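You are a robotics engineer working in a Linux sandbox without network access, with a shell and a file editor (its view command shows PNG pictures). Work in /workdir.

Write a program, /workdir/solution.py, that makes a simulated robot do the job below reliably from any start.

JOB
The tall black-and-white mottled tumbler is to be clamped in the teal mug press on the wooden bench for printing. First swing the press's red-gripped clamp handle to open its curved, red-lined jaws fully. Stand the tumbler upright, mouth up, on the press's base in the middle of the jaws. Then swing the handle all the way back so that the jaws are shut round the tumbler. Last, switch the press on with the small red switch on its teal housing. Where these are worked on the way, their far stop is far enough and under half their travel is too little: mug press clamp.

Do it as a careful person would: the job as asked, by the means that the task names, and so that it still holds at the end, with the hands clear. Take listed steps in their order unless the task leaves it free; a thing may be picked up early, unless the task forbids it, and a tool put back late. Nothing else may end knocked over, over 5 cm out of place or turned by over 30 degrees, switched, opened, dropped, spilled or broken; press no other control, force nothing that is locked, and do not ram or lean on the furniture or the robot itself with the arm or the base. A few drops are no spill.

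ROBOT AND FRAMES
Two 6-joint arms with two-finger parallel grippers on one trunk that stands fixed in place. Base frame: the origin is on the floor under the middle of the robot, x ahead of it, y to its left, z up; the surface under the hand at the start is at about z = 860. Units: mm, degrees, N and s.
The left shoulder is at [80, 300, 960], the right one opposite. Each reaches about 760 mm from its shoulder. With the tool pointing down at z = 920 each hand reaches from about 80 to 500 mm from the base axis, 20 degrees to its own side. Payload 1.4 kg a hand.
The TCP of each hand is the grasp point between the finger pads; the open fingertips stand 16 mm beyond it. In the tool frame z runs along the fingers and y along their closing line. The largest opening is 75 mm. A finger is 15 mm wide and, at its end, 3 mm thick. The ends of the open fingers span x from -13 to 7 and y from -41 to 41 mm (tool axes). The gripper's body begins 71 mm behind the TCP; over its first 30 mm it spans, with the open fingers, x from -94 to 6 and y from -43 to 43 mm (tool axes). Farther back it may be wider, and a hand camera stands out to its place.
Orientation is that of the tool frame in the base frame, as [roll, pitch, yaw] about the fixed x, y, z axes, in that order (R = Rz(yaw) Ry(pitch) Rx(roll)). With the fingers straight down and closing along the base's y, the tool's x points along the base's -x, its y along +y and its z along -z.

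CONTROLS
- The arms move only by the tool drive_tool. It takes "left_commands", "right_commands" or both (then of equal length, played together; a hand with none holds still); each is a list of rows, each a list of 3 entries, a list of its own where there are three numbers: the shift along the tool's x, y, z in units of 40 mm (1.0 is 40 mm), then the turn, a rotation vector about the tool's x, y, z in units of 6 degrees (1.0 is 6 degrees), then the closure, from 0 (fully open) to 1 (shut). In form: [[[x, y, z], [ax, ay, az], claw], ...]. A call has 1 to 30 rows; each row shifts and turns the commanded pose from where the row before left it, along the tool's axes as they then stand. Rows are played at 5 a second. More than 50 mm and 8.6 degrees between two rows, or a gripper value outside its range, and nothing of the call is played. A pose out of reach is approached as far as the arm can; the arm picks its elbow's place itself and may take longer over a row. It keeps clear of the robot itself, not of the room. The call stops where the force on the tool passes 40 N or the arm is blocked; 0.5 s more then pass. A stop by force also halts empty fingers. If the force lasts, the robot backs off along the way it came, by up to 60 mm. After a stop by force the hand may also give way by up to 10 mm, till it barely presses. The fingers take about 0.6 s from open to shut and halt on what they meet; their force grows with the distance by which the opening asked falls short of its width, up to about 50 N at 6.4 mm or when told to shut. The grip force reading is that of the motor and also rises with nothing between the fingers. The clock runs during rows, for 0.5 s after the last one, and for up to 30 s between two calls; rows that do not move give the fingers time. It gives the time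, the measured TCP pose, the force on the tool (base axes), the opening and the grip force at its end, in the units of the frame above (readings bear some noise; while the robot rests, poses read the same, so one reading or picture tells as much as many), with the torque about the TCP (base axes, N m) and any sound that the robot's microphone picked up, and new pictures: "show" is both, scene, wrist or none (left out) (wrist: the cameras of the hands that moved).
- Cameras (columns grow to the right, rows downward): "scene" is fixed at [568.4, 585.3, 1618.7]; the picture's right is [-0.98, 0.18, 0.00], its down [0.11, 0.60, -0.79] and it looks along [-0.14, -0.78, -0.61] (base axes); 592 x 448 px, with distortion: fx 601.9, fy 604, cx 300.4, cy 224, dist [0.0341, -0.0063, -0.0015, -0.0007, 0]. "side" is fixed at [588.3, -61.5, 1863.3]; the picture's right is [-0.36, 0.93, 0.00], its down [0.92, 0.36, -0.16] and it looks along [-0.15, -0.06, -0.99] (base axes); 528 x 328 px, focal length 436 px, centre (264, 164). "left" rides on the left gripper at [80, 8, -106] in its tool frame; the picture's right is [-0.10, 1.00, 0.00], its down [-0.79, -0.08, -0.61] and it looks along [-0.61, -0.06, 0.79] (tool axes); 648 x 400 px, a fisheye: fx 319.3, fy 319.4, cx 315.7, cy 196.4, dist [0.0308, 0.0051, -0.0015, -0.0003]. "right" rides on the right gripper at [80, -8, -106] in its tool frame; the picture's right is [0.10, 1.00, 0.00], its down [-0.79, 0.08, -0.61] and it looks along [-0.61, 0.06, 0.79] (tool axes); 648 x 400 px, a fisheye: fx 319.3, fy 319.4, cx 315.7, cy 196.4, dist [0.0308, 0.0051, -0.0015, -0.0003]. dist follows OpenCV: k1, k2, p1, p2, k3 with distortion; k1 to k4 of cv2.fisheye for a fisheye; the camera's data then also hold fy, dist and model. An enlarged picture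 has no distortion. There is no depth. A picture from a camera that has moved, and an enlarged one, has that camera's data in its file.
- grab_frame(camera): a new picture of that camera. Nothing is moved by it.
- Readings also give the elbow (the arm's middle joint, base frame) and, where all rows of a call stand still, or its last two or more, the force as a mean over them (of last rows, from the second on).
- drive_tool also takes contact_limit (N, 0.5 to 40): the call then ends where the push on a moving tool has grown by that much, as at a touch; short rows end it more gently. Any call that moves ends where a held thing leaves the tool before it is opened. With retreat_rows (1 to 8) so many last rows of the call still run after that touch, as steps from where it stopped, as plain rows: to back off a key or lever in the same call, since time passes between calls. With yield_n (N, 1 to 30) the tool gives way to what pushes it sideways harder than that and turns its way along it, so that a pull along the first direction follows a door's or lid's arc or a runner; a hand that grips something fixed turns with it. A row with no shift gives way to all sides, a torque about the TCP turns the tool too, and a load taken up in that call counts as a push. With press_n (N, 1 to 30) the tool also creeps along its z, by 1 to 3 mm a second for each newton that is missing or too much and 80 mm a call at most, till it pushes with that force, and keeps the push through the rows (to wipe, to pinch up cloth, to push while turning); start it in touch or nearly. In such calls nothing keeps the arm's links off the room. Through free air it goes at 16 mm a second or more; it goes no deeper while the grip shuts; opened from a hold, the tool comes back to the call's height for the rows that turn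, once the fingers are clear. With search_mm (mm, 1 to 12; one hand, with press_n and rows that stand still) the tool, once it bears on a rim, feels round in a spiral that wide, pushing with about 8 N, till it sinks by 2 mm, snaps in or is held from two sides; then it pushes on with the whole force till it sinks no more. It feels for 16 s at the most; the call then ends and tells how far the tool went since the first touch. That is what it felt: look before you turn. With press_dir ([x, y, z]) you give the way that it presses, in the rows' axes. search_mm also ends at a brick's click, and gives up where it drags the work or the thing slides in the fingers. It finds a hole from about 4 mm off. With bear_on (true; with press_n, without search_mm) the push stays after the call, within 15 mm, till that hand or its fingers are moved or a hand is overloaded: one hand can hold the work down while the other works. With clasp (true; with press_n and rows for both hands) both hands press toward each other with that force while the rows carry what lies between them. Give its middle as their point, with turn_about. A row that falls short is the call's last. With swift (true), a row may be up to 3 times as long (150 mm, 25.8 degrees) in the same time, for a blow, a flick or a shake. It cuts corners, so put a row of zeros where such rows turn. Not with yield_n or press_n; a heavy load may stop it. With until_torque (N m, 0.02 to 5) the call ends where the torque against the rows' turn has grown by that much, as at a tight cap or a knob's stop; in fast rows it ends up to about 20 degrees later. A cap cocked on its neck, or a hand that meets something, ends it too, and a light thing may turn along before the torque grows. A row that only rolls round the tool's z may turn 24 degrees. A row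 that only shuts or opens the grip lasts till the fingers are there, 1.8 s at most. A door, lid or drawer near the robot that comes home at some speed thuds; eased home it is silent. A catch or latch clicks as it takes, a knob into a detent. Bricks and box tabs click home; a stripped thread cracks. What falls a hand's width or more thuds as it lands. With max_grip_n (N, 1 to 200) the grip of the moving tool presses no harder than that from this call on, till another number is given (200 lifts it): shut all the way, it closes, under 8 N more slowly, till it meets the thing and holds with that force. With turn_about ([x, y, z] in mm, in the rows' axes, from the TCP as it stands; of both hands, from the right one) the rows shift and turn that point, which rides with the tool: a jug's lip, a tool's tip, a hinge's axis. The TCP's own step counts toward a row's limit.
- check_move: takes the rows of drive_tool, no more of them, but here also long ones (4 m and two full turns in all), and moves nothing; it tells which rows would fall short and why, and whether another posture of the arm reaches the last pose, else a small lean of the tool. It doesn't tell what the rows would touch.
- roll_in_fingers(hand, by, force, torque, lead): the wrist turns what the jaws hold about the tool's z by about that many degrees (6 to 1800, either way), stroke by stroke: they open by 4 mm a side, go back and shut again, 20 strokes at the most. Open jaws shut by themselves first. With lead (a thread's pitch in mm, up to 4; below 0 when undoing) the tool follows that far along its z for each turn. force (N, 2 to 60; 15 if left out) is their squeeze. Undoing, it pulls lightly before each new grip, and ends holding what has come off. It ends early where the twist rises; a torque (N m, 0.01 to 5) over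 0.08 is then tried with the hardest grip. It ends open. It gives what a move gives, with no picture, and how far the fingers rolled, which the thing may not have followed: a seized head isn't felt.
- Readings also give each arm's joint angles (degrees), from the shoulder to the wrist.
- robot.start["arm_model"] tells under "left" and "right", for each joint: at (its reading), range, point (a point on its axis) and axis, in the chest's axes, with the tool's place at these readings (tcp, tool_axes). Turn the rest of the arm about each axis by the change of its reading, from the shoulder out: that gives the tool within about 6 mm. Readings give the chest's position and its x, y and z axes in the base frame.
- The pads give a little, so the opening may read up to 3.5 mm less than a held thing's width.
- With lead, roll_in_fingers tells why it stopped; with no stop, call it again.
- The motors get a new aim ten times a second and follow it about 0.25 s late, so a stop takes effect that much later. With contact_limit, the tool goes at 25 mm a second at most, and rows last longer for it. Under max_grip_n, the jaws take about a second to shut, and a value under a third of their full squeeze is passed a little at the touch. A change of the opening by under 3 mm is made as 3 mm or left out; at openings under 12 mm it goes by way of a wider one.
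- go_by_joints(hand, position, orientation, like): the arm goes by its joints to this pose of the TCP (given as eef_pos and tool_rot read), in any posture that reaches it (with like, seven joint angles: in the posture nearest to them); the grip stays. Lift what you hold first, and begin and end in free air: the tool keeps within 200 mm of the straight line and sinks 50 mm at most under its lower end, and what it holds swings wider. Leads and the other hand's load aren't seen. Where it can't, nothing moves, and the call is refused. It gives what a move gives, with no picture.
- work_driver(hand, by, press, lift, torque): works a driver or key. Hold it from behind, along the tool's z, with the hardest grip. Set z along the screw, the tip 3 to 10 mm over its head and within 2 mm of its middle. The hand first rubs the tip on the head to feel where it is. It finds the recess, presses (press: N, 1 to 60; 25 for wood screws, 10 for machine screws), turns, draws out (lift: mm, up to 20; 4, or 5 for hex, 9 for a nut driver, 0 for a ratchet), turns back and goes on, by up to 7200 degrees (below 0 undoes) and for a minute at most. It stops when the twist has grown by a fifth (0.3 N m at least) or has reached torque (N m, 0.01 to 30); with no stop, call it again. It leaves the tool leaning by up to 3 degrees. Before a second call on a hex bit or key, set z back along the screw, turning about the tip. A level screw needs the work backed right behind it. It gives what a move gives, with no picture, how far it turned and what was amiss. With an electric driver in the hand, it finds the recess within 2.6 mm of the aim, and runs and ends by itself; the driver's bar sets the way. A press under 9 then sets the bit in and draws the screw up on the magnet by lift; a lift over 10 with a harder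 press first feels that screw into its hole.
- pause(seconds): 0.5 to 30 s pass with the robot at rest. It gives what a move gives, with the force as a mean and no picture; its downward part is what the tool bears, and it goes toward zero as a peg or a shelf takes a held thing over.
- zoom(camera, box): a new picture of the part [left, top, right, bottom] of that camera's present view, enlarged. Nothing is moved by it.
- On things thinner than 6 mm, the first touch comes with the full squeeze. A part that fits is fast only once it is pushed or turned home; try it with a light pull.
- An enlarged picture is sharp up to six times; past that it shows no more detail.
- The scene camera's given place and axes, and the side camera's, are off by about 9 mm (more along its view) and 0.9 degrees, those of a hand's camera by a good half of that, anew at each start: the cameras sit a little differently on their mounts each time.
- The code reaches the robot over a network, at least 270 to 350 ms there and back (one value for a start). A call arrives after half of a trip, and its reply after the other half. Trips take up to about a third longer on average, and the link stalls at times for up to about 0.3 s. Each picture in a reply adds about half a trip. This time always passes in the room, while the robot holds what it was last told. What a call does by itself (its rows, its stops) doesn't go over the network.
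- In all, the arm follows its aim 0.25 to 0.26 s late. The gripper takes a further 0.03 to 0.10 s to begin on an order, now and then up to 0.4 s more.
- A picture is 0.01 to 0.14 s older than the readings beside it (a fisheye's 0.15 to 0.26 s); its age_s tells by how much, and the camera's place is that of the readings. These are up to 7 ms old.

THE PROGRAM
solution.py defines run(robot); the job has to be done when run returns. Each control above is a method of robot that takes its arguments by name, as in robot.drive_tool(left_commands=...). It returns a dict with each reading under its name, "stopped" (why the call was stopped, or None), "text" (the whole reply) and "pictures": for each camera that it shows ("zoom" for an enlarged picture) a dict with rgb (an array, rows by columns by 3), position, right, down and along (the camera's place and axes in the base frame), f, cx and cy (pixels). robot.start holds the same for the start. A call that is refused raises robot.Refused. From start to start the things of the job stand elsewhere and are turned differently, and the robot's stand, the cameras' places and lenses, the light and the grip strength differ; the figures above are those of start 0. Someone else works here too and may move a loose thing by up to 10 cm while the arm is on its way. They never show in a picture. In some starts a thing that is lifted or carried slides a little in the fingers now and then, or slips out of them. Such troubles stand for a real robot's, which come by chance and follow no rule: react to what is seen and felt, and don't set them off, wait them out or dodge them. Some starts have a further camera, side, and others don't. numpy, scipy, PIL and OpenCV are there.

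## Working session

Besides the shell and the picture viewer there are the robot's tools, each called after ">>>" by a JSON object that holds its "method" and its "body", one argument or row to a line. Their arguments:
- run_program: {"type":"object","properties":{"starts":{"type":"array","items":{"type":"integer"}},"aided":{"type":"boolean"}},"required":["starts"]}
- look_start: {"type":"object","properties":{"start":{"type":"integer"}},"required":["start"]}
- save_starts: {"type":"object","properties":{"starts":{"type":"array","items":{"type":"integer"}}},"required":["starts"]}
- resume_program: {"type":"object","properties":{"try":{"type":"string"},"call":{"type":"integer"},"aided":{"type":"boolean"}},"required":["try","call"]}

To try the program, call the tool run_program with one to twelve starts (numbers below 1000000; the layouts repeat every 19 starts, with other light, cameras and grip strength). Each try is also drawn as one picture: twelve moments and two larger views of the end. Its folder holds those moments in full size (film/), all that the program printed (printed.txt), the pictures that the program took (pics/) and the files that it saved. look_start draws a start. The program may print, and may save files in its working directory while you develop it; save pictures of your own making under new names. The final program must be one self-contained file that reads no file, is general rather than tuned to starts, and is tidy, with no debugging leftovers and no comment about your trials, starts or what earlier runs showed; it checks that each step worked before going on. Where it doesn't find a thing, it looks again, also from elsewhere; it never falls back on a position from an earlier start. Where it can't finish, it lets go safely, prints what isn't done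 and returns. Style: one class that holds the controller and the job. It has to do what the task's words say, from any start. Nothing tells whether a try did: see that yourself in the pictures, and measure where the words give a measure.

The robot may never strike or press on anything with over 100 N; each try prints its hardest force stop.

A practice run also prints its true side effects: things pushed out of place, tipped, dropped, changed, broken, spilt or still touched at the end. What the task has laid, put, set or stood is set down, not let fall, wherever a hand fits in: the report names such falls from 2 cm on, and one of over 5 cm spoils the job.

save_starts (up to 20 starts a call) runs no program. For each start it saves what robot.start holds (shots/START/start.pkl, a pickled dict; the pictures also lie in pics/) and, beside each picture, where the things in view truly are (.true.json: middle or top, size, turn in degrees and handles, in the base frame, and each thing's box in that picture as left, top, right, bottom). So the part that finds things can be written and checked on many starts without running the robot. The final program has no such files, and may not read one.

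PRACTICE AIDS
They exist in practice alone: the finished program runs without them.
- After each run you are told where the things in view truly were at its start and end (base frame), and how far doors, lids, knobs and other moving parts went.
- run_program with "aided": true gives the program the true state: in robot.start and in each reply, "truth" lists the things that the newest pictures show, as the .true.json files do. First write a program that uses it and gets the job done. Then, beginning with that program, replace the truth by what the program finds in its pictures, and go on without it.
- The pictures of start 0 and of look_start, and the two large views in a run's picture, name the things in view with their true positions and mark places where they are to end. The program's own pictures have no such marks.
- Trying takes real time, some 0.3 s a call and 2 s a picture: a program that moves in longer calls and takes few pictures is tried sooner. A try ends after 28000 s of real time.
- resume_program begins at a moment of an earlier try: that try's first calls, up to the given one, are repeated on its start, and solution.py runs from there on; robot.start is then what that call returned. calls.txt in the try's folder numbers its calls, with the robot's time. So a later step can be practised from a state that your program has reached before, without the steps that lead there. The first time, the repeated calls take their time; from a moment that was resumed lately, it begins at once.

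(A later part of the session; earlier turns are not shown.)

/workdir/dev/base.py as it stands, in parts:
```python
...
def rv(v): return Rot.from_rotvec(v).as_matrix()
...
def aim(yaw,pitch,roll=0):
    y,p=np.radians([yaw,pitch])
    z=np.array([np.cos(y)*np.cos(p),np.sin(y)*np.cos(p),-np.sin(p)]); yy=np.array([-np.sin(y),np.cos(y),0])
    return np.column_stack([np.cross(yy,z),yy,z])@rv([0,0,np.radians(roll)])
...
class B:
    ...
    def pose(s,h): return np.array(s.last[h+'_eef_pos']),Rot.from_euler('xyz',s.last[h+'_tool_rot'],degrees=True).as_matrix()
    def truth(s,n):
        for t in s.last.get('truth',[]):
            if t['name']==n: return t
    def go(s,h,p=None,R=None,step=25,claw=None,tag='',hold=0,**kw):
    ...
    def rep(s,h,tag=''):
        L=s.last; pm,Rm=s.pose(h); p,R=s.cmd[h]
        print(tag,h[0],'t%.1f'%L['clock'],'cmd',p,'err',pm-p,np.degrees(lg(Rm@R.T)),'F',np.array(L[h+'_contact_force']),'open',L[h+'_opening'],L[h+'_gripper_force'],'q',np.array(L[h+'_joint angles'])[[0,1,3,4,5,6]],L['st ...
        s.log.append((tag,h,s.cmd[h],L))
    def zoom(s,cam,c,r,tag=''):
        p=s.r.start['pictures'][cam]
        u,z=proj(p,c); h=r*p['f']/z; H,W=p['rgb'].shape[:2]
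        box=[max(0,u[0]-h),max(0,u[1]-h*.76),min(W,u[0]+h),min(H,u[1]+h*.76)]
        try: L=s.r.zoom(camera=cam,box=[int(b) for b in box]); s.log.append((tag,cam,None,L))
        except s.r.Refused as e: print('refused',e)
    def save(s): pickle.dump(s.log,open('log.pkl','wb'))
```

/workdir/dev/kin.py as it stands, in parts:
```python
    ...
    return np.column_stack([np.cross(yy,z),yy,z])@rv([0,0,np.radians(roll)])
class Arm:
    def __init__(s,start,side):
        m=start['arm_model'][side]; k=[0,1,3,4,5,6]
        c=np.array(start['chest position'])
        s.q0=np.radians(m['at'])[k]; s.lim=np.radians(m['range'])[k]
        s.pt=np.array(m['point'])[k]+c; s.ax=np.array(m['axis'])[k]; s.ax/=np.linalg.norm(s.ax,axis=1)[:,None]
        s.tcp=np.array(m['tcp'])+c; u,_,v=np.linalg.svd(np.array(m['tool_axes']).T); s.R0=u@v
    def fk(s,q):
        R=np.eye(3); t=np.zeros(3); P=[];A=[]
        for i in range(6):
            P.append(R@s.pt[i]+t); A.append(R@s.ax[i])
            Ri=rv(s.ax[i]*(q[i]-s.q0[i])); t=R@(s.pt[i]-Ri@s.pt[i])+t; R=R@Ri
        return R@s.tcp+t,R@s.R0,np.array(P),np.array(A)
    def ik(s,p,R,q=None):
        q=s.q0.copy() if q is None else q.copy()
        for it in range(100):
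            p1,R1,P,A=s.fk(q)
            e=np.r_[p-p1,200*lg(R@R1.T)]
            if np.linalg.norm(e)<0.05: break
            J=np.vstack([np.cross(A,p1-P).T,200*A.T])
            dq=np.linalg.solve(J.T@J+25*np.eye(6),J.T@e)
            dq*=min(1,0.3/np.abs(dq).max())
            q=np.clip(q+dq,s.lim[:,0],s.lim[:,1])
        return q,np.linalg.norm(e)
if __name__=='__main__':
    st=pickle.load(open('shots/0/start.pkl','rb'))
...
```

View /tmp/a.png

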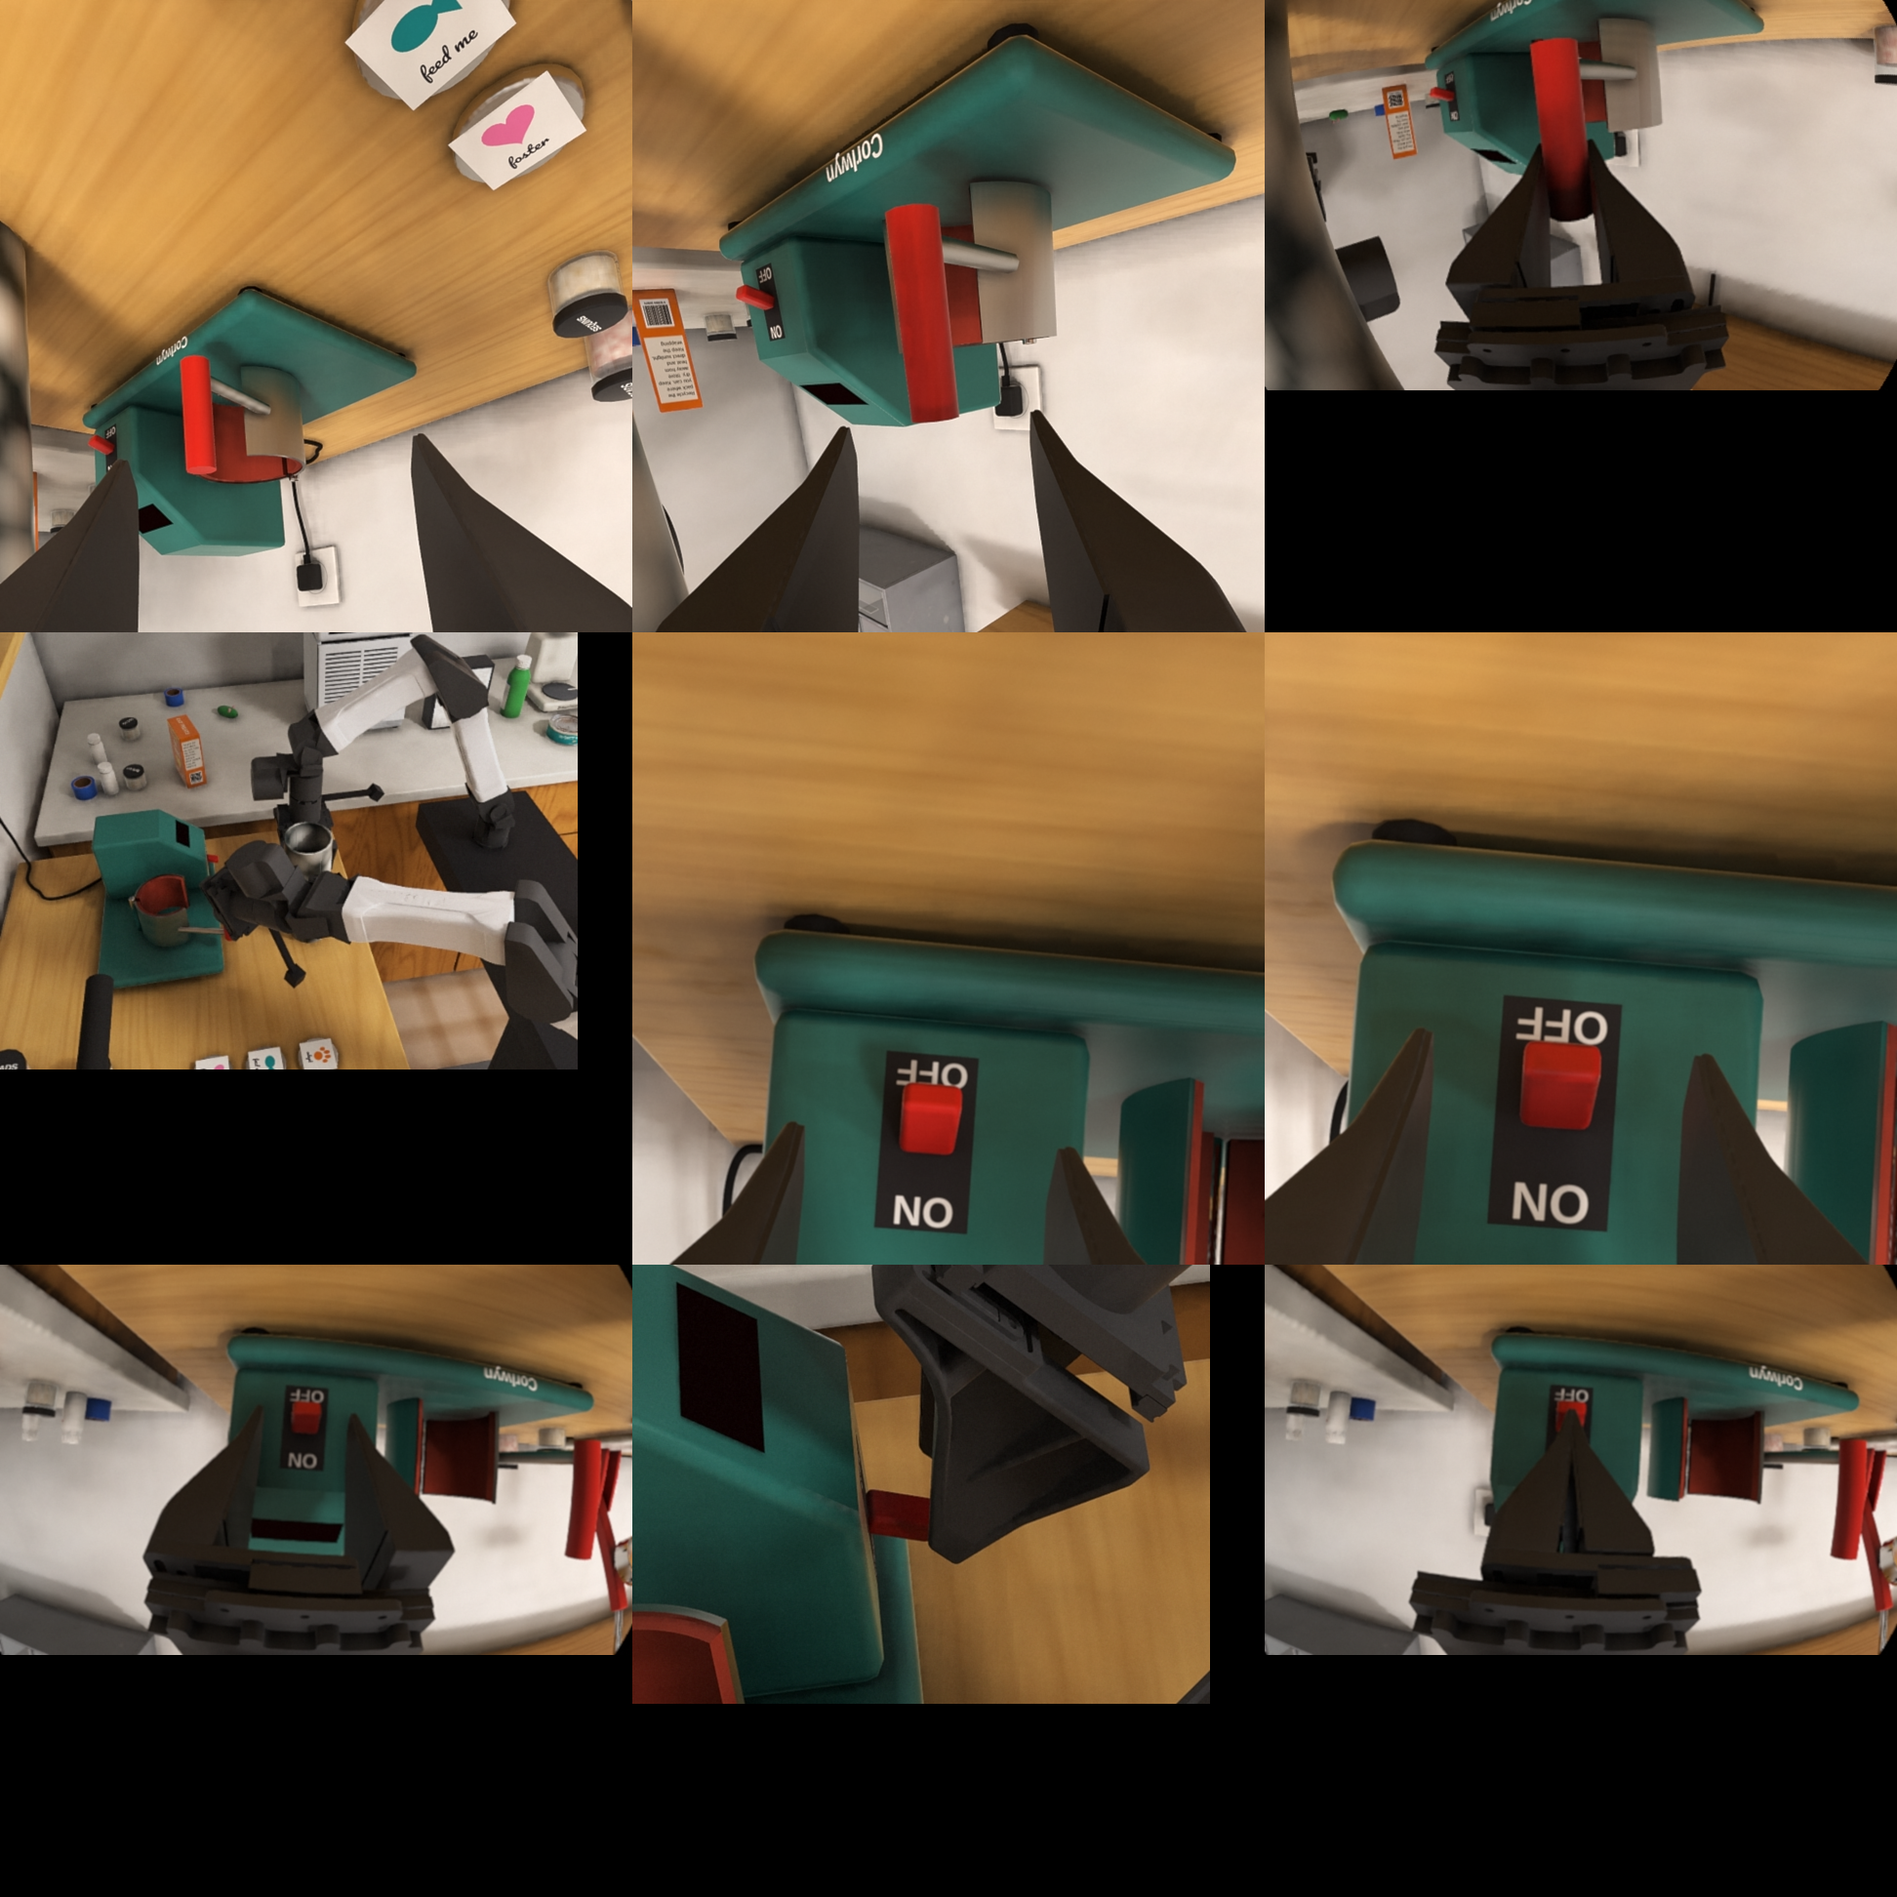

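```bash
cd /workdir; cat > dev/forces.py <<'E'
import sys; sys.path.insert(0,'dev')
from kin import *
np.set_printoptions(precision=1,suppress=True,linewidth=200)
st=pickle.load(open('shots/13/start.pkl','rb'))
log=pickle.load(open(sys.argv[1]+'/log.pkl','rb'))
for tag,h,cmd,L in log:
    if cmd is None: continue
    if len(sys.argv)>2 and h!=sys.argv[2]: continue
    a=Arm(st,h); q=np.radians(L[h+'_joint angles'])[[0,1,3,4,5,6]]
    qc,e=a.ik(*cmd,q)
    p,R,P,A=a.fk(q)
    J=np.vstack([np.cross(A,p-P).T/1000,A.T])
    W=np.r_[L[h+'_contact_force'],L[h+'_torque']]
    print(tag,'dq',np.degrees(qc-q),'tau',np.round(-J.T@W,2).tolist(),'T',L[h+'_torque'],'fkerr',p-L[h+'_eef_pos'])
E
python3 dev/forces.py runs/004_start13 left; grep -h -i 'sound\|click\|stop' runs/004_start13/calls.txt | head -5 | cut -c1-250;  python3 -c "
import pickle
log=pickle.load(open('/workdir/runs/004_start13/log.pkl','rb'))
for t,h,c,L in log:
    if t=='back': print(L['text'])"
```

```text
up dq [ 0.2 -0.7 -0.8  0.7 -0.1  0.2] tau [0.21, -0.63, -0.63, -0.04, -0.15, 0.09] T [0.03, -0.07, -0.05] fkerr [ 0.3 -0.1  0.2]
up dq [ 0.1 -0.7  0.8 -0.7 -0.   0.2] tau [0.43, 0.1, 0.75, 0.57, -0.22, 0.08] T [0.0, 0.03, -0.02] fkerr [-0.2  0.3  0.2]
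look dq [ 0.1  0.8 -1.4  0.9 -0.4 -0.5] tau [0.47, -0.05, 0.23, 0.21, -0.19, 0.01] T [0.03, 0.06, 0.04] fkerr [0.  0.1 0.3]
pre dq [ 0.2  0.7 -0.1 -0.4  0.1  0.3] tau [0.27, 0.53, -0.47, -0.4, 0.01, -0.02] T [0.05, 0.07, -0.01] fkerr [0.2 0.4 0.4]
at dq [ 0.2  1.  -0.9  0.7  0.2  0.3] tau [-0.25, -0.8, -1.89, -1.17, 0.21, 0.04] T [0.03, -0.08, -0.08] fkerr [-0.3  0.2  0.2]
grip dq [-0.   0.6 -0.2 -0.2  0.3  0. ] tau [-0.31, 0.4, -0.79, -0.61, 0.18, -0.04] T [-0.02, -0.05, 0.0] fkerr [-0.3 -0.2 -0.4]
a3 dq [-0.5  0.2  0.5 -0.2  0.5 -0. ] tau [-0.78, 1.55, 1.62, 0.81, 0.08, -0.04] T [0.13, 0.09, 0.09] fkerr [0.2 0.2 0.5]
a6 dq [-1.  -0.2  0.8 -0.1  1.1  0.1] tau [-1.52, 0.65, 1.23, 0.72, 0.24, -0.01] T [0.12, 0.0, 0.05] fkerr [-0.2  0.4 -0.6]
a10 dq [-1.6 -0.3  0.8  0.3  2.1  0.1] tau [-1.87, 0.49, 1.21, 0.72, 0.33, -0.0] T [0.14, 0.01, 0.0] fkerr [ 0.1  0.4 -0.4]
a15 dq [-2.5 -0.2  0.5  0.7  3.   0.1] tau [-3.65, 0.81, 1.85, 1.12, 0.59, -0.01] T [0.24, -0.09, 0.12] fkerr [-0.4 -0.4 -0.4]
a20 dq [-3.4  0.2 -0.3  0.9  3.8  0.1] tau [-4.5, -0.03, -0.88, -0.53, 0.97, -0.06] T [0.18, -0.32, 0.19] fkerr [-0.   0.1  0.2]
a25 dq [-4.   0.6 -0.7  0.2  5.3  0.3] tau [-5.31, 0.4, -1.04, -0.71, 1.18, -0.01] T [0.25, -0.45, 0.21] fkerr [-0.1  0.4 -0.3]
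a30 dq [-4.7  1.2 -1.  -1.1  7.1  0.6] tau [-7.03, 0.18, -1.95, -1.32, 1.69, 0.06] T [0.36, -0.65, 0.15] fkerr [0.2 0.3 0.2]
a35 dq [-5.3  1.9 -1.4 -3.   8.5  1.1] tau [-7.64, 0.65, -2.31, -1.78, 1.95, 0.1] T [0.42, -0.74, 0.1] fkerr [ 0.4  0.6 -0.3]
a40 dq [-5.7  2.5 -1.  -6.1 10.5  1.4] tau [-8.24, 2.42, -1.6, -1.8, 2.2, 0.24] T [0.5, -0.99, 0.06] fkerr [0.3 0.6 0.3]
a43 dq [-6.   2.8 -0.9 -7.9 11.7  1.3] tau [-8.96, 3.08, -1.55, -2.13, 2.52, 0.17] T [0.5, -0.98, 0.01] fkerr [-0.   0.5 -0.1]
a46 dq [-6.4  3.1 -1.2 -8.1 12.5  1.1] tau [-9.01, 3.36, -0.31, -1.37, 2.37, -0.02] T [0.59, -0.59, 0.05] fkerr [-0.5 -0.5  0.1]
back dq [-5.9  1.1  0.1 -3.8 14.6  1.6] tau [-1.07, 0.4, -0.72, -0.65, 0.4, 0.18] T [0.18, -0.26, -0.05] fkerr [-0.6 -0.5 -0.8]
rel dq [-5.6  1.1  0.1 -3.8 13.5  0.6] tau [-0.28, 0.57, 0.6, 0.35, 0.09, 0.09] T [0.05, -0.03, -0.1] fkerr [-0.   0.2 -0.6]
off dq [-3.1 -1.   3.3 -6.4 14.8  0.8] tau [0.15, -0.61, 0.76, 0.6, -0.27, 0.03] T [0.02, 0.05, 0.04] fkerr [0.2 0.1 0.4]
clock: 43.0
left_eef_pos: [598.5, -109.9, 973.7]
left_tool_rot: [-168.9, 68.2, 139.1]
left_contact_force: [-5.9, 2.6, 0.3]
left_mean force: [-7.72, -6.85, 3.59]
left_torque: [0.18, -0.26, -0.05]
left_opening: 19.8
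left_gripper_force: 21.4
left_joint angles: [33.1, 51.2, 0.0, 57.7, 3.7, 71.7, -3.0]
left_elbow: [249.0, 177.0, 1125.9]
right_eef_pos: [396.9, -300.8, 885.3]
right_tool_rot: [179.7, 0.0, 179.9]
right_contact_force: [1.5, -0.6, -0.3]
right_mean force: [0.11, -0.08, 0.07]
right_torque: [-0.02, -0.06, 0.0]
right_opening: 75.0
right_gripper_force: 0.1
right_joint angles: [-0.3, 26.7, 0.0, 93.3, 60.0, 89.7, -0.2]
right_elbow: [197.9, -300.9, 1195.9]
left joints allow a turn about the tool's z of: [110.0, -120.0]
chest position: [0.1, 0.1, 960.0]
chest axes: [[1.0, 0.0, 0.0], [0.0, 1.0, 0.0], [0.0, 0.0, 1.0]]
stops so far: 1
stopped in row 6 (left hand): the arm was blocked; the commanded pose is now the measured one
```

```bash
cd /workdir; python3 - <<'E'
k=open('dev/kin.py').read()
arm=k[k.index('class Arm'):k.index("if __name__")]
b=open('dev/base.py').read()
if 'class Arm' not in b:
    b+=arm+'''
KP=np.array([80,80,80,12,10.5,10.])
def qof(b,h): return np.radians(b.last[h+'_joint angles'])[[0,1,3,4,5,6]]
def loaded(a,p,R,F,q):
    q,e=a.ik(p,R,q); p1,R1,P,A=a.fk(q)
    tau=np.cross(A,p1-P)@np.array(F)/1000
    return a.fk(q+tau/KP)[:2]
def snd(L): return [l for l in L['text'].split('\\n') if not l.startswith(('left','right','chest','clock','stops so'))]
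'''
    open('dev/base.py','w').write(b)
E
cat dev/base.py > solution.py; cat >> solution.py <<'E'
def run(robot):
    b=B(robot); h='right'; A=Arm(robot.start,h)
    cuff=np.array(b.truth('mug press cuff')['top']); piv=np.array(b.truth('mug press clamp')['pivot'])
    H0=np.array(b.truth('mug press clamp')['handles'][0])
    def handle(a): return piv+rv([0,0,-np.radians(a)])@(H0-piv)+[0,0,5]
    def now():
        t=b.truth('mug press clamp'); c=b.truth('mug press cuff'); print('   clamp',t and (t['now'],t['pivot']),c and c['yaw'],b.last.get(h+'_mean force'),snd(b.last)); return t['now']
    def dirv(a): return np.array([np.cos(np.radians(a)),np.sin(np.radians(a)),0])
    b.go(h,[380,-300,1000],aim(0,80),tag='up')
    b.go(h,[400,-300,1000],aim(0,30),tag='up')
    R=aim(35,20)
    b.go(h,handle(0)-R[:,2]*60,R,tag='pre',hold=3,claw=0.3,show='wrist')
    b.go(h,handle(0)+R[:,2]*8,R,step=15,tag='at',hold=3,show='both'); now()
    b.go(h,claw=1,hold=6,tag='grip',show='both'); now()
    p0,R0=b.pose(h)
    for F in (8,12,16,20,24,28,32,36):
        b.go(h,*loaded(A,p0,R0,F*dirv(50),qof(b,h)),step=5,tag='F%d'%F,hold=3,show='scene'); a=now()
        if a>4 or b.last['stopped']: break
    off=p0-handle(0)
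    for t in (10,20,30,36,40,43,46,50):
        if t<a: continue
        b.go(h,handle(t)+off,R0,step=5,tag='a%d'%t,hold=3,show='scene'); a=now()
    b.go(h,*b.pose(h),step=5,tag='relax',hold=2,show='scene'); now()
    b.go(h,claw=.3,hold=4,tag='rel',show='both'); now()
    b.zoom('scene',cuff+[-20,30,40],130); b.zoom('side',cuff+[0,0,40],150)
    b.go(h,claw=1,hold=4,tag='grip',show='both'); now()
    for t in (35,30,20,10,5,0):
        b.go(h,handle(t)+off,R0,step=5,tag='a%d'%t,hold=3,show='scene'); a=now()
    for F in (8,12,16,20,24,28,32,36):
        b.go(h,*loaded(A,p0,R0,-F*dirv(50),qof(b,h)),step=5,tag='F%d'%F,hold=3,show='scene'); a=now()
        if a<0.2 or b.last['stopped']: break
    b.go(h,*b.pose(h),step=5,tag='relax',hold=2,show='scene'); now()
    b.go(h,claw=.3,hold=4,tag='rel',show='both'); now()
    b.go(h,handle(0)-R[:,2]*60,R,tag='off',hold=3,show='both'); now()
    b.save()
    print('.'*1600)
E
```

```text
(no output)
```

>>> {"method": "run_program", "body": {
  "starts": [0],
  "aided": true
}}

```text
start 0: the program ran to its end; ended at 92 s after 36 calls; force stops 0; side effects: none; picture: runs/005_start0/film.png
truly, at the start (base frame, mm): mug press clamp middle [663.0, -125.0, 928.0], turned to 0.0 degrees (shut 0.0, open 40.0); tall tumbler middle [467.0, -26.0, 965.0], turned -40.0 degrees; mug press cuff top [690.0, -160.0, 882.0], turned -90.0 degrees; mug press power switch middle [610.0, -288.0, 912.0], turned to -0.0 degrees (shut 0.0, open 44.0); jar candle middle [547.0, 412.0, 900.0], turned -12.0 degrees; badge blank middle [490.0, 100.0, 864.0], turned 90.0 degrees; craft paint bottle middle [635.0, 370.0, 907.0], turned -160.0 degrees; badge blank middle [565.0, 100.0, 864.0], turned 90.0 degrees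; craft bench column 3 top drawer middle [592.0, 275.0, 706.0], slid to 0.0 (shut 0.0, open 410.0); craft bench column 4 top drawer middle [597.0, -171.0, 727.0], slid to 0.0 (shut 0.0, open 410.0); badge press middle [685.0, 230.0, 922.0], turned -90.0 degrees; badge blank middle [640.0, 100.0, 864.0], turned 90.0 degrees; mug press middle [710.0, -200.0, 935.0], turned -90.0 degrees; tag engraver start button middle [614.0, 550.0, 913.0], slid to -0.0 (shut 0.0, open 3.0); pet tag middle [480.0, 660.0, 861.0], turned -90.0 degrees; craft bench column 4 second drawer middle [597.0, -171.0, 580.0], slid to 0.0 (shut 0.0, open 410.0)
truly, at the end (base frame, mm): mug press clamp middle [642.0, -117.0, 928.0], turned to 0.0 degrees (shut 0.0, open 40.0); tall tumbler middle [467.0, -26.0, 965.0], turned -40.0 degrees; mug press cuff top [670.0, -150.0, 882.0], turned -87.0 degrees; mug press power switch middle [598.0, -282.0, 912.0], turned to -0.0 degrees (shut 0.0, open 44.0); jar candle middle [547.0, 412.0, 900.0], turned -12.0 degrees; mug press middle [693.0, -189.0, 935.0], turned -87.0 degrees; badge blank middle [490.0, 100.0, 864.0], turned 90.0 degrees; craft paint bottle middle [635.0, 370.0, 907.0], turned -160.0 degrees; craft bench column 4 top drawer middle [597.0, -171.0, 727.0], slid to 0.0 (shut 0.0, open 410.0); badge blank middle [565.0, 100.0, 864.0], turned 90.0 degrees; craft bench column 3 top drawer middle [592.0, 275.0, 706.0], slid to 0.0 (shut 0.0, open 410.0); badge blank middle [640.0, 100.0, 864.0], turned 90.0 degrees; badge press middle [685.0, 230.0, 922.0], turned -90.0 degrees; tag engraver start button middle [614.0, 550.0, 913.0], slid to -0.0 (shut 0.0, open 3.0); twine spool middle [717.0, 389.0, 890.0], turned -154.0 degrees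; sequin pot middle [798.0, 76.0, 880.0], turned -177.0 degrees
truly, parts that move: mug press clamp turns from 0 (shut) to 40 (open) degrees: 0 at the start, 0 to 1.2 on the way, 0 at the end; mug press power switch turns from 0 (shut) to 44 (open) degrees: -0 at the start, -0 to -0 on the way, -0 at the end; craft bench column 3 top drawer slides from 0 (shut) to 410 (open) mm: 0 at the start, 0 to 0 on the way, 0 at the end; craft bench column 4 top drawer slides from 0 (shut) to 410 (open) mm: 0 at the start, 0 to 0 on the way, 0 at the end; tag engraver start button slides from 0 (shut) to 3 (open) mm: -0 at the start, -0 to -0 on the way, -0 at the end; craft bench column 4 second drawer slides from 0 (shut) to 410 (open) mm: 0 at the start, 0 to 0 on the way, 0 at the end; badge press lever turns from 0 (shut) to 65 (open) degrees: -0 at the start, -0 to -0 on the way, -0 at the end
 [14.37, 9.7, -4.63] []
F8 r t83.2 cmd [ 590.5 -124.   942. ] err [ 7.4 42.3 23.7] [ 3.6 -6.3  5.9] F [11.3 12.1 -3.4] open 14.3 50.0 q [ 17.   28.4 101.2 -20.8  70.   -6.9] 
   clamp (-0.0, [723.0, -156.0, 860.0]) -87.0 [10.65, 12.54, -3.2] []
relax r t86.6 cmd [597.9 -81.7 965.7] err [-1.   3.7  0.3] [ 0.2 -0.1  0.5] F [ 0.9  1.5 -0.7] open 14.3 49.2 q [ 17.3  28.5 101.2 -21.   69.8  -6.8] 
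   clamp (-0.0, [723.0, -156.0, 860.0]) -87.0 [0.57, 1.06, -0.88] []
rel r t88.8 cmd [597.9 -81.7 965.7] err [-0.3  2.1  0.6] [ 0.2 -0.1  0.4] F [ 0.7  1.  -1. ] open 52.4 0.2 q [ 17.1  28.5 101.2 -21.   69.8  -6.8] 
   clamp (0.0, [723.0, -156.0, 860.0]) -87.0 [1.82, 1.09, -0.42] []
off r t91.4 cmd [ 546.8 -137.3  985.5] err [ 2.4  1.3 -3. ] [-0.2  0.   0.2] F [ 4.5  1.1 -0.9] open 52.4 0.1 q [ 12.5  14.4 114.5 -17.3  68.8  -8.3] 
   clamp (0.0, [723.0, -156.0, 860.0]) -87.0 [5.67, 1.5, -0.48] []
................................................................................................................................................................................................................................................................................................................................................................................................................................................................................................................................................................................................................................................................................................................................................................................................................................................................................................................................................................................................................................................................................................................................................................................................................................................................................................................................................................................................................................................................................................................................................................................................................................................................
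```

```bash
cd /workdir; d=$(ls -d runs/*_start0 | tail -1); grep -v '^\.\.\.' $d/printed.txt | sed 's/ q \[.*\]//' | cut -c1-200
```

```text
up r t1.9 cmd [ 380. -300. 1000.] err [-0.8 -0.7 -4.4] [ 0.   0.8 -0.1] F [ 6.  -1.8  1.8] open 75.1 0.0 
up r t4.5 cmd [ 400. -300. 1000.] err [ 0.5 -1.   0. ] [-0.2  0.6 -0.1] F [2.6 1.6 1. ] open 75.1 0.0 
pre r t7.8 cmd [ 546.8 -137.3  985.5] err [-3.2 -3.6 -0.3] [-0.   0.3 -0.6] F [-4.3 -1.2  0. ] open 52.9 0.0 
at r t10.3 cmd [ 599.2 -100.7  962.3] err [-3.1 -1.9  2.5] [-0.1 -0.3  0.1] F [-4.5 -1.8  0.5] open 52.9 0.0 
   clamp (0.0, [742.0, -169.0, 860.0]) -90.0 [-5.62, -2.29, -0.01] []
grip r t13.1 cmd [ 599.2 -100.7  962.3] err [-4.1  1.3  1.9] [ 0.2 -0.   0.7] F [-6.2 -2.5  0.7] open 18.6 50.2 
   clamp (0.1, [742.0, -169.0, 860.0]) -90.0 [-5.97, -2.16, 0.35] []
F8 r t16.4 cmd [596.8 -75.1 987.1] err [ -2.7 -21.6 -21.4] [-2.3  4.2 -3.2] F [-3.9 -4.3 -0.4] open 18.6 49.6 
   clamp (0.2, [742.0, -169.0, 860.0]) -90.0 [-2.91, -5.08, -1.68] []
F12 r t18.8 cmd [596.6 -63.2 998.8] err [ -2.1 -32.3 -32.6] [-3.5  6.3 -5.1] F [-6.5 -8.4 -1.4] open 18.6 49.6 
   clamp (0.3, [742.0, -169.0, 860.0]) -90.0 [-7.6, -7.73, -1.13] []
F16 r t21.2 cmd [ 595.7  -51.3 1010.5] err [ -1.2 -43.  -43.9] [-4.6  8.3 -7. ] F [-6.  -9.1 -1.2] open 18.6 49.9 
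   clamp (0.4, [742.0, -169.0, 860.0]) -90.0 [-5.74, -8.87, -1.1] []
F20 r t23.6 cmd [ 594.1  -39.7 1022.4] err [  0.6 -52.7 -55.3] [-5.7 10.3 -8.7] F [-11.  -12.2  -0.5] open 18.6 50.0 
   clamp (0.7, [742.0, -169.0, 860.0]) -90.0 [-12.53, -12.49, -1.98] []
F24 r t25.9 cmd [ 591.8  -28.3 1034.3] err [  3.1 -63.2 -66.9] [ -6.8  12.3 -10.5] F [-10.  -14.6  -1.5] open 18.6 49.8 
   clamp (0.8, [742.0, -169.0, 860.0]) -90.0 [-10.46, -14.21, -0.66] []
F28 r t28.3 cmd [ 588.8  -17.1 1046.2] err [  6.2 -73.  -78.2] [ -7.9  14.2 -12.4] F [-13.7 -16.9  -3.1] open 18.6 50.3 
   clamp (1.0, [742.0, -169.0, 860.0]) -90.0 [-13.88, -17.42, -2.99] []
F32 r t30.7 cmd [ 585.1   -6.2 1058.1] err [ 10.  -82.4 -89.8] [ -8.9  16.2 -14.1] F [-13.6 -19.1  -1.3] open 18.6 49.6 
   clamp (1.2, [742.0, -169.0, 860.0]) -90.0 [-11.72, -19.21, -1.48] []
F36 r t33.1 cmd [ 580.8    4.5 1069.9] err [  16.7  -89.7 -100.5] [ -9.6  17.6 -15.7] F [-13.6 -20.7  -3.7] open 18.6 49.6 
   clamp (1.2, [743.0, -168.0, 860.0]) -91.0 [-14.19, -20.87, -3.41] []
a10 r t40.2 cmd [608.5 -74.5 964.2] err [ -9.2 -17.8  -0.8] [-1.7  3.1 -1.1] F [-15.3  -9.2   4.2] open 18.6 50.5 
   clamp (0.6, [743.0, -168.0, 860.0]) -91.0 [-16.02, -9.67, 3.84] []
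a20 r t43.0 cmd [626.  -52.3 964.2] err [-16.8 -32.   -5.1] [-3.1  6.5 -2.6] F [-22.2 -14.1   7.8] open 17.0 50.4 
   clamp (1.1, [743.0, -168.0, 860.0]) -91.0 [-23.2, -14.53, 6.83] []
a30 r t45.8 cmd [647.1 -33.5 964.2] err [-18.2 -37.4 -11.2] [-3.7  7.9 -3.1] F [-29.  -15.5   4.5] open 14.0 49.7 
   clamp (1.1, [744.0, -168.0, 860.0]) -91.0 [-25.77, -15.67, 5.55] []
a36 r t48.3 cmd [661.2 -24.  964.2] err [-17.6 -33.5 -10. ] [-3.8  7.4 -2.5] F [-20.7 -12.9   5.5] open 13.8 50.3 
   clamp (0.9, [755.0, -164.0, 860.0]) -95.0 [-22.21, -13.1, 5.36] []
a40 r t50.5 cmd [671.1 -18.6 964.2] err [-16.7 -29.2  -9.1] [-3.5  6.9 -1.9] F [-19.1 -12.2   4.2] open 13.8 50.1 
   clamp (0.9, [762.0, -161.0, 860.0]) -97.0 [-21.06, -12.47, 3.88] []
a43 r t52.5 cmd [678.8 -15.  964.2] err [-15.3 -25.6  -8.4] [-3.2  6.5 -1.6] F [-18.6 -11.    4. ] open 13.8 50.1 
   clamp (0.8, [768.0, -158.0, 860.0]) -99.0 [-21.13, -12.13, 3.7] []
a46 r t54.5 cmd [686.6 -11.8 964.2] err [-15.7 -23.   -8. ] [-3.1  6.4 -1.3] F [-19.4 -11.    3.2] open 13.8 50.1 
   clamp (0.9, [773.0, -156.0, 860.0]) -101.0 [-21.04, -11.89, 2.91] []
a50 r t56.7 cmd [697.4  -8.1 964.2] err [-15.5 -18.8  -7.1] [-2.9  6.  -0.6] F [-18.7 -10.8   2.5] open 13.8 50.4 
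   clamp (0.8, [780.0, -154.0, 860.0]) -103.0 [-23.12, -11.25, 2.52] []
relax r t59.3 cmd [681.9 -26.9 957.1] err [-1.1 -2.3  0.3] [-0.3  0.4  0.3] F [ 1.4 -0.6  3.1] open 13.8 49.3 
   clamp (0.4, [780.0, -154.0, 860.0]) -103.0 [2.76, 0.08, 1.94] []
rel r t61.7 cmd [681.9 -26.9 957.1] err [-8.   5.6  1.4] [-0.2  1.2  1.3] F [-7.6 -3.   1.6] open 52.4 0.1 
   clamp (0.4, [780.0, -154.0, 860.0]) -103.0 [-7.28, -2.3, 1.25] []
grip r t65.3 cmd [681.9 -26.9 957.1] err [-1.8 -3.1  3.8] [-0.3  0.4  0. ] F [-7.2 -3.9  0.5] open 13.8 49.8 
   clamp (0.1, [780.0, -154.0, 860.0]) -103.0 [-7.65, -3.19, 0.25] []
a35 r t68.0 cmd [658.8 -25.5 964.2] err [19.  -4.9  7.4] [ 2.  -4.1 -1.6] F [19.1  5.5 -2.8] open 13.8 49.6 
   clamp (-0.0, [778.0, -154.0, 860.0]) -103.0 [20.32, 5.83, -3.02] []
a30 r t70.2 cmd [647.1 -33.5 964.2] err [19.2 -1.9  7.1] [ 2.  -4.3 -1.7] F [16.5  5.5 -3. ] open 13.8 49.5 
   clamp (-0.0, [771.0, -153.0, 860.0]) -101.0 [18.71, 5.95, -3.71] []
a20 r t73.0 cmd [626.  -52.3 964.2] err [17.2  3.8  5.8] [ 1.7 -4.  -1.1] F [16.4  6.3 -4.9] open 14.0 50.1 
   clamp (-0.0, [756.0, -152.0, 860.0]) -96.0 [17.9, 7.42, -4.78] []
a10 r t75.8 cmd [608.5 -74.5 964.2] err [12.5 11.5  4.3] [ 1.6 -3.4  0.3] F [14.2  7.4 -4.7] open 14.3 50.2 
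   clamp (-0.0, [740.0, -153.0, 860.0]) -92.0 [16.26, 7.78, -4.74] []
a5 r t78.0 cmd [601.2 -86.7 964.2] err [10.  17.2  3.7] [ 1.6 -3.2  1.3] F [14.4  7.9 -4.5] open 14.3 50.0 
   clamp (-0.0, [733.0, -154.0, 860.0]) -90.0 [14.77, 9.06, -4.42] []
a0 r t80.2 cmd [595.1 -99.4 964.2] err [ 6.6 22.6  3.3] [ 1.5 -2.8  2.6] F [13.7 10.7 -5.1] open 14.3 49.7 
   clamp (-0.0, [726.0, -155.0, 860.0]) -88.0 [14.37, 9.7, -4.63] []
F8 r t83.2 cmd [ 590.5 -124.   942. ] err [ 7.4 42.3 23.7] [ 3.6 -6.3  5.9] F [11.3 12.1 -3.4] open 14.3 50.0 
   clamp (-0.0, [723.0, -156.0, 860.0]) -87.0 [10.65, 12.54, -3.2] []
relax r t86.6 cmd [597.9 -81.7 965.7] err [-1.   3.7  0.3] [ 0.2 -0.1  0.5] F [ 0.9  1.5 -0.7] open 14.3 49.2 
   clamp (-0.0, [723.0, -156.0, 860.0]) -87.0 [0.57, 1.06, -0.88] []
rel r t88.8 cmd [597.9 -81.7 965.7] err [-0.3  2.1  0.6] [ 0.2 -0.1  0.4] F [ 0.7  1.  -1. ] open 52.4 0.2 
   clamp (0.0, [723.0, -156.0, 860.0]) -87.0 [1.82, 1.09, -0.42] []
off r t91.4 cmd [ 546.8 -137.3  985.5] err [ 2.4  1.3 -3. ] [-0.2  0.   0.2] F [ 4.5  1.1 -0.9] open 52.4 0.1 
   clamp (0.0, [723.0, -156.0, 860.0]) -87.0 [5.67, 1.5, -0.48] []
```

```bash
cd /workdir; python3 - <<'E'
b=open('dev/base.py').read()
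b=b.replace(""",'q',np.array(L[h+'_joint angles'])[[0,1,3,4,5,6]]""","")
open('dev/base.py','w').write(b)
E
cat dev/base.py > solution.py; cat >> solution.py <<'E'
def run(robot):
    b=B(robot); h='right'; A=Arm(robot.start,h)
    cuff=np.array(b.truth('mug press cuff')['top']); piv=np.array(b.truth('mug press clamp')['pivot'])
    H0=np.array(b.truth('mug press clamp')['handles'][0])
    def handle(a): return piv+rv([0,0,-np.radians(a)])@(H0-piv)+[0,0,-3]
    def now():
        t=b.truth('mug press clamp'); c=b.truth('mug press cuff'); print('   clamp',t and (t['now'],t['pivot']),c and c['yaw'],b.last.get(h+'_mean force'),snd(b.last)); return t['now']
    def dirv(a): return np.array([np.cos(np.radians(a)),np.sin(np.radians(a)),0])
    b.go(h,[380,-300,1000],aim(0,80),tag='up')
    b.go(h,[400,-300,1000],aim(0,35),tag='up')
    R=aim(55,30)
    b.go(h,handle(0)-R[:,2]*70,R,tag='pre',hold=3,claw=0.3,show='wrist')
    b.go(h,handle(0)+R[:,2]*8,R,step=15,tag='at',hold=3,show='both'); now()
    b.go(h,claw=1,hold=6,tag='grip',show='both'); now()
    p0,R0=b.pose(h)
    for F in (12,20,26,30,34,38,42,46,50,54):
        b.go(h,*loaded(A,p0,R0,F*aim(62,27)[:,2],qof(b,h)),step=5,tag='F%d'%F,hold=3,show='scene'); a=now()
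        if a>4 or b.last['stopped'] or abs(b.truth('mug press cuff')['yaw']+90)>3: break
    off=p0-handle(0)
    if a>4:
      for t in (10,20,30,36,40,43,46,50):
        if t<a: continue
        b.go(h,handle(t)+off,aim(55-t*.5,30),step=5,tag='a%d'%t,hold=3,show='scene'); a=now()
    b.go(h,*b.pose(h),step=10,tag='relax',hold=2,show='scene'); now()
    b.go(h,claw=.3,hold=4,tag='rel',show='both'); now()
    if a>4:
      b.zoom('scene',cuff+[-20,30,40],130); b.zoom('side',cuff+[0,0,40],150)
      b.go(h,claw=1,hold=4,tag='grip',show='both'); now()
      for t in (35,30,20,10,5,0):
        b.go(h,handle(t)+off,aim(55-t*.5,30),step=5,tag='a%d'%t,hold=3,show='scene'); a=now()
      for F in (8,12,16,20,24,28,32,36):
        if a<0.2 or b.last['stopped']: break
        b.go(h,*loaded(A,p0,R0,-F*dirv(60),qof(b,h)),step=5,tag='F%d'%F,hold=3,show='scene'); a=now()
      b.go(h,*b.pose(h),step=5,tag='relax',hold=2,show='scene'); now()
      b.go(h,claw=.3,hold=4,tag='rel',show='both'); now()
    b.go(h,handle(0)-R[:,2]*60,R,tag='off',hold=3,show='both'); now()
    b.save()
    print('\n'*1600)
E
```

```text
(no output)
```

>>> {"method": "run_program", "body": {
  "starts": [12],
  "aided": true
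}}

```text
start 12: the program ran to its end; ended at 45 s after 18 calls; force stops 0; side effects: none; picture: runs/006_start12/film.png
truly, at the start (base frame, mm): mug press clamp middle [613.0, -125.0, 928.0], turned to 0.0 degrees (shut 0.0, open 40.0); tall tumbler middle [393.0, -64.0, 965.0], turned 149.0 degrees; mug press cuff top [640.0, -160.0, 882.0], turned -90.0 degrees; mug press power switch middle [560.0, -288.0, 912.0], turned to -0.0 degrees (shut 0.0, open 44.0); jar candle middle [497.0, 412.0, 900.0], turned -12.0 degrees; craft paint bottle middle [585.0, 370.0, 907.0], turned -160.0 degrees; badge blank middle [440.0, 100.0, 864.0], turned 90.0 degrees; craft bench column 3 top drawer middle [542.0, 275.0, 706.0], slid to 0.0 (shut 0.0, open 410.0); badge blank middle [515.0, 100.0, 864.0], turned 90.0 degrees; craft bench column 4 top drawer middle [547.0, -171.0, 727.0], slid to 0.0 (shut 0.0, open 410.0); badge press middle [635.0, 230.0, 922.0], turned -90.0 degrees; mug press middle [660.0, -200.0, 935.0], turned -90.0 degrees; badge blank middle [590.0, 100.0, 864.0], turned 90.0 degrees; twine spool middle [667.0, 389.0, 890.0], turned -154.0 degrees; tag engraver start button middle [564.0, 550.0, 913.0], slid to -0.0 (shut 0.0, open 3.0); pet tag middle [430.0, 660.0, 861.0], turned -90.0 degrees
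truly, at the end (base frame, mm): mug press clamp middle [614.0, -125.0, 928.0], turned to 0.0 degrees (shut 0.0, open 40.0); tall tumbler middle [393.0, -64.0, 965.0], turned 149.0 degrees; mug press cuff top [640.0, -160.0, 882.0], turned -90.0 degrees; mug press power switch middle [560.0, -287.0, 912.0], turned to -0.0 degrees (shut 0.0, open 44.0); jar candle middle [497.0, 412.0, 900.0], turned -12.0 degrees; mug press middle [660.0, -200.0, 935.0], turned -90.0 degrees; craft paint bottle middle [585.0, 370.0, 907.0], turned -160.0 degrees; badge blank middle [440.0, 100.0, 864.0], turned 90.0 degrees; craft bench column 3 top drawer middle [542.0, 275.0, 706.0], slid to 0.0 (shut 0.0, open 410.0); badge blank middle [515.0, 100.0, 864.0], turned 90.0 degrees; craft bench column 4 top drawer middle [547.0, -171.0, 727.0], slid to 0.0 (shut 0.0, open 410.0); badge press middle [635.0, 230.0, 922.0], turned -90.0 degrees; badge blank middle [590.0, 100.0, 864.0], turned 90.0 degrees; twine spool middle [667.0, 389.0, 890.0], turned -154.0 degrees; tag engraver start button middle [564.0, 550.0, 913.0], slid to -0.0 (shut 0.0, open 3.0); sequin pot middle [748.0, 76.0, 880.0], turned -177.0 degrees
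truly, parts that move: mug press clamp turns from 0 (shut) to 40 (open) degrees: 0 at the start, 0 to 1.4 on the way, 0 at the end; mug press power switch turns from 0 (shut) to 44 (open) degrees: -0 at the start, -0 to -0 on the way, -0 at the end; craft bench column 3 top drawer slides from 0 (shut) to 410 (open) mm: 0 at the start, 0 to 0 on the way, 0 at the end; craft bench column 4 top drawer slides from 0 (shut) to 410 (open) mm: 0 at the start, 0 to 0 on the way, 0 at the end; tag engraver start button slides from 0 (shut) to 3 (open) mm: -0 at the start, -0 to -0 on the way, -0 at the end
488.4   8.2 905.3] err [ 67.  -81.2  41.2] [ -3.8  -8.5 -15.6] F [ -4.1 -24.7  13.8] open 16.2 52.4 
   clamp (1.4, [692.0, -169.0, 860.0]) -90.0 [-3.91, -24.98, 13.26] []
F54 r t36.2 cmd [482.3  15.9 901.4] err [ 75.3 -84.5  44. ] [ -3.6  -9.4 -16.7] F [ -0.9 -26.   14. ] open 15.6 52.2 
   clamp (1.4, [692.0, -169.0, 860.0]) -90.0 [-1.43, -25.31, 13.6] []
relax r t40.2 cmd [557.6 -68.6 945.4] err [  2.9 -11.4   1.5] [-0.3  0.1 -1.6] F [-3.2 -2.8  0.5] open 15.5 52.5 
   clamp (0.2, [692.0, -169.0, 860.0]) -90.0 [-2.74, -3.53, 0.53] []
rel r t42.3 cmd [557.6 -68.6 945.4] err [-0.4 -4.1  1.5] [-0.4  0.1 -0.8] F [-1.8 -0.5  0.4] open 52.5 0.0 
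   clamp (0.0, [692.0, -169.0, 860.0]) -90.0 [-2.24, -1.16, 0.22] []
off r t44.8 cmd [ 513.2 -147.6  987. ] err [ 0.3  1.2 -5.5] [-0.3  0.6 -0.2] F [ 1.4  1.2 -0.5] open 52.5 0.1 
   clamp (0.0, [692.0, -169.0, 860.0]) -90.0 [2.24, 0.69, -1.12] []
```

```bash
cd /workdir; d=$(ls -d runs/* | tail -1); grep -v '^$' $d/printed.txt | cut -c1-200
```

```text
up r t1.7 cmd [ 380. -300. 1000.] err [-0.6 -1.5 -2.6] [0.1 0.5 0. ] F [-3.8  0.1 -3.9] open 75.0 0.0 
up r t4.1 cmd [ 400. -300. 1000.] err [-0.6 -0.2  0. ] [0.1 0.5 0.3] F [ 1.   0.1 -0.3] open 75.0 0.1 
pre r t7.5 cmd [ 508.2 -154.7  992. ] err [ 0.1 -3.7  0. ] [ 0.  -0.3 -0.8] F [-4.8 -0.8 -1.9] open 53.0 0.0 
at r t10.2 cmd [547.  -99.3 953. ] err [-2.6 -2.1  0.8] [0.1 0.3 0.2] F [-4.1 -1.8  0. ] open 53.0 0.0 
   clamp (0.0, [692.0, -169.0, 860.0]) -90.0 [-5.35, -1.54, -0.48] []
grip r t13.1 cmd [547.  -99.3 953. ] err [-0.1 -1.8  1.4] [-0.3 -0.4  0.4] F [-2.4 -1.   0.2] open 19.2 51.5 
   clamp (0.1, [692.0, -169.0, 860.0]) -90.0 [-3.04, -1.13, 0.57] []
F12 r t16.2 cmd [536.1 -73.2 942.4] err [ 10.4 -24.7  11.7] [-1.6 -1.3 -3.9] F [-5.2 -6.9  4.3] open 19.0 51.8 
   clamp (0.4, [692.0, -169.0, 860.0]) -90.0 [-6.0, -7.62, 4.11] []
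F20 r t18.8 cmd [527.7 -55.1 934.5] err [ 19.  -39.8  19.1] [-2.5 -2.5 -6.5] F [ -6.8 -11.8   7.7] open 19.0 52.4 
   clamp (0.8, [692.0, -169.0, 860.0]) -90.0 [-7.64, -12.7, 8.31] []
F26 r t21.1 cmd [520.8 -41.8 928.6] err [ 26.6 -49.9  24.3] [-3.2 -3.4 -8.1] F [ -7.3 -16.9   9.5] open 18.5 51.7 
   clamp (1.0, [692.0, -169.0, 860.0]) -90.0 [-6.7, -16.0, 10.54] []
F30 r t23.3 cmd [515.9 -33.1 924.7] err [ 32.  -56.4  27.6] [-3.6 -4.  -9.3] F [ -8.4 -17.8  10.5] open 18.4 52.1 
   clamp (1.1, [692.0, -169.0, 860.0]) -90.0 [-9.32, -17.91, 9.5] []
F34 r t25.5 cmd [510.8 -24.6 920.8] err [ 39.  -61.2  30.1] [ -3.8  -5.1 -10.6] F [ -6.2 -18.6   9.8] open 17.9 51.5 
   clamp (1.1, [692.0, -169.0, 860.0]) -90.0 [-6.14, -18.97, 10.33] []
F38 r t27.6 cmd [505.5 -16.2 916.9] err [ 46.7 -65.   32.3] [ -3.8  -6.2 -11.6] F [ -2.9 -20.4  10.6] open 17.2 51.9 
   clamp (1.1, [692.0, -169.0, 860.0]) -90.0 [-3.97, -19.7, 10.51] []
F42 r t29.8 cmd [500.   -7.9 913. ] err [ 54.9 -68.8  34.3] [ -3.5  -7.3 -12.9] F [ -3.6 -19.1  10.3] open 16.3 51.4 
   clamp (1.1, [692.0, -169.0, 860.0]) -90.0 [-3.71, -19.75, 10.88] []
F46 r t31.9 cmd [494.3   0.2 909.1] err [ 60.9 -75.1  38. ] [ -3.5  -7.9 -14.4] F [ -3.  -22.5  12.5] open 16.3 52.5 
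   clamp (1.3, [692.0, -169.0, 860.0]) -90.0 [-2.39, -22.68, 12.98] []
F50 r t34.1 cmd [488.4   8.2 905.3] err [ 67.  -81.2  41.2] [ -3.8  -8.5 -15.6] F [ -4.1 -24.7  13.8] open 16.2 52.4 
   clamp (1.4, [692.0, -169.0, 860.0]) -90.0 [-3.91, -24.98, 13.26] []
F54 r t36.2 cmd [482.3  15.9 901.4] err [ 75.3 -84.5  44. ] [ -3.6  -9.4 -16.7] F [ -0.9 -26.   14. ] open 15.6 52.2 
   clamp (1.4, [692.0, -169.0, 860.0]) -90.0 [-1.43, -25.31, 13.6] []
relax r t40.2 cmd [557.6 -68.6 945.4] err [  2.9 -11.4   1.5] [-0.3  0.1 -1.6] F [-3.2 -2.8  0.5] open 15.5 52.5 
   clamp (0.2, [692.0, -169.0, 860.0]) -90.0 [-2.74, -3.53, 0.53] []
rel r t42.3 cmd [557.6 -68.6 945.4] err [-0.4 -4.1  1.5] [-0.4  0.1 -0.8] F [-1.8 -0.5  0.4] open 52.5 0.0 
   clamp (0.0, [692.0, -169.0, 860.0]) -90.0 [-2.24, -1.16, 0.22] []
off r t44.8 cmd [ 513.2 -147.6  987. ] err [ 0.3  1.2 -5.5] [-0.3  0.6 -0.2] F [ 1.4  1.2 -0.5] open 52.5 0.1 
   clamp (0.0, [692.0, -169.0, 860.0]) -90.0 [2.24, 0.69, -1.12] []
```

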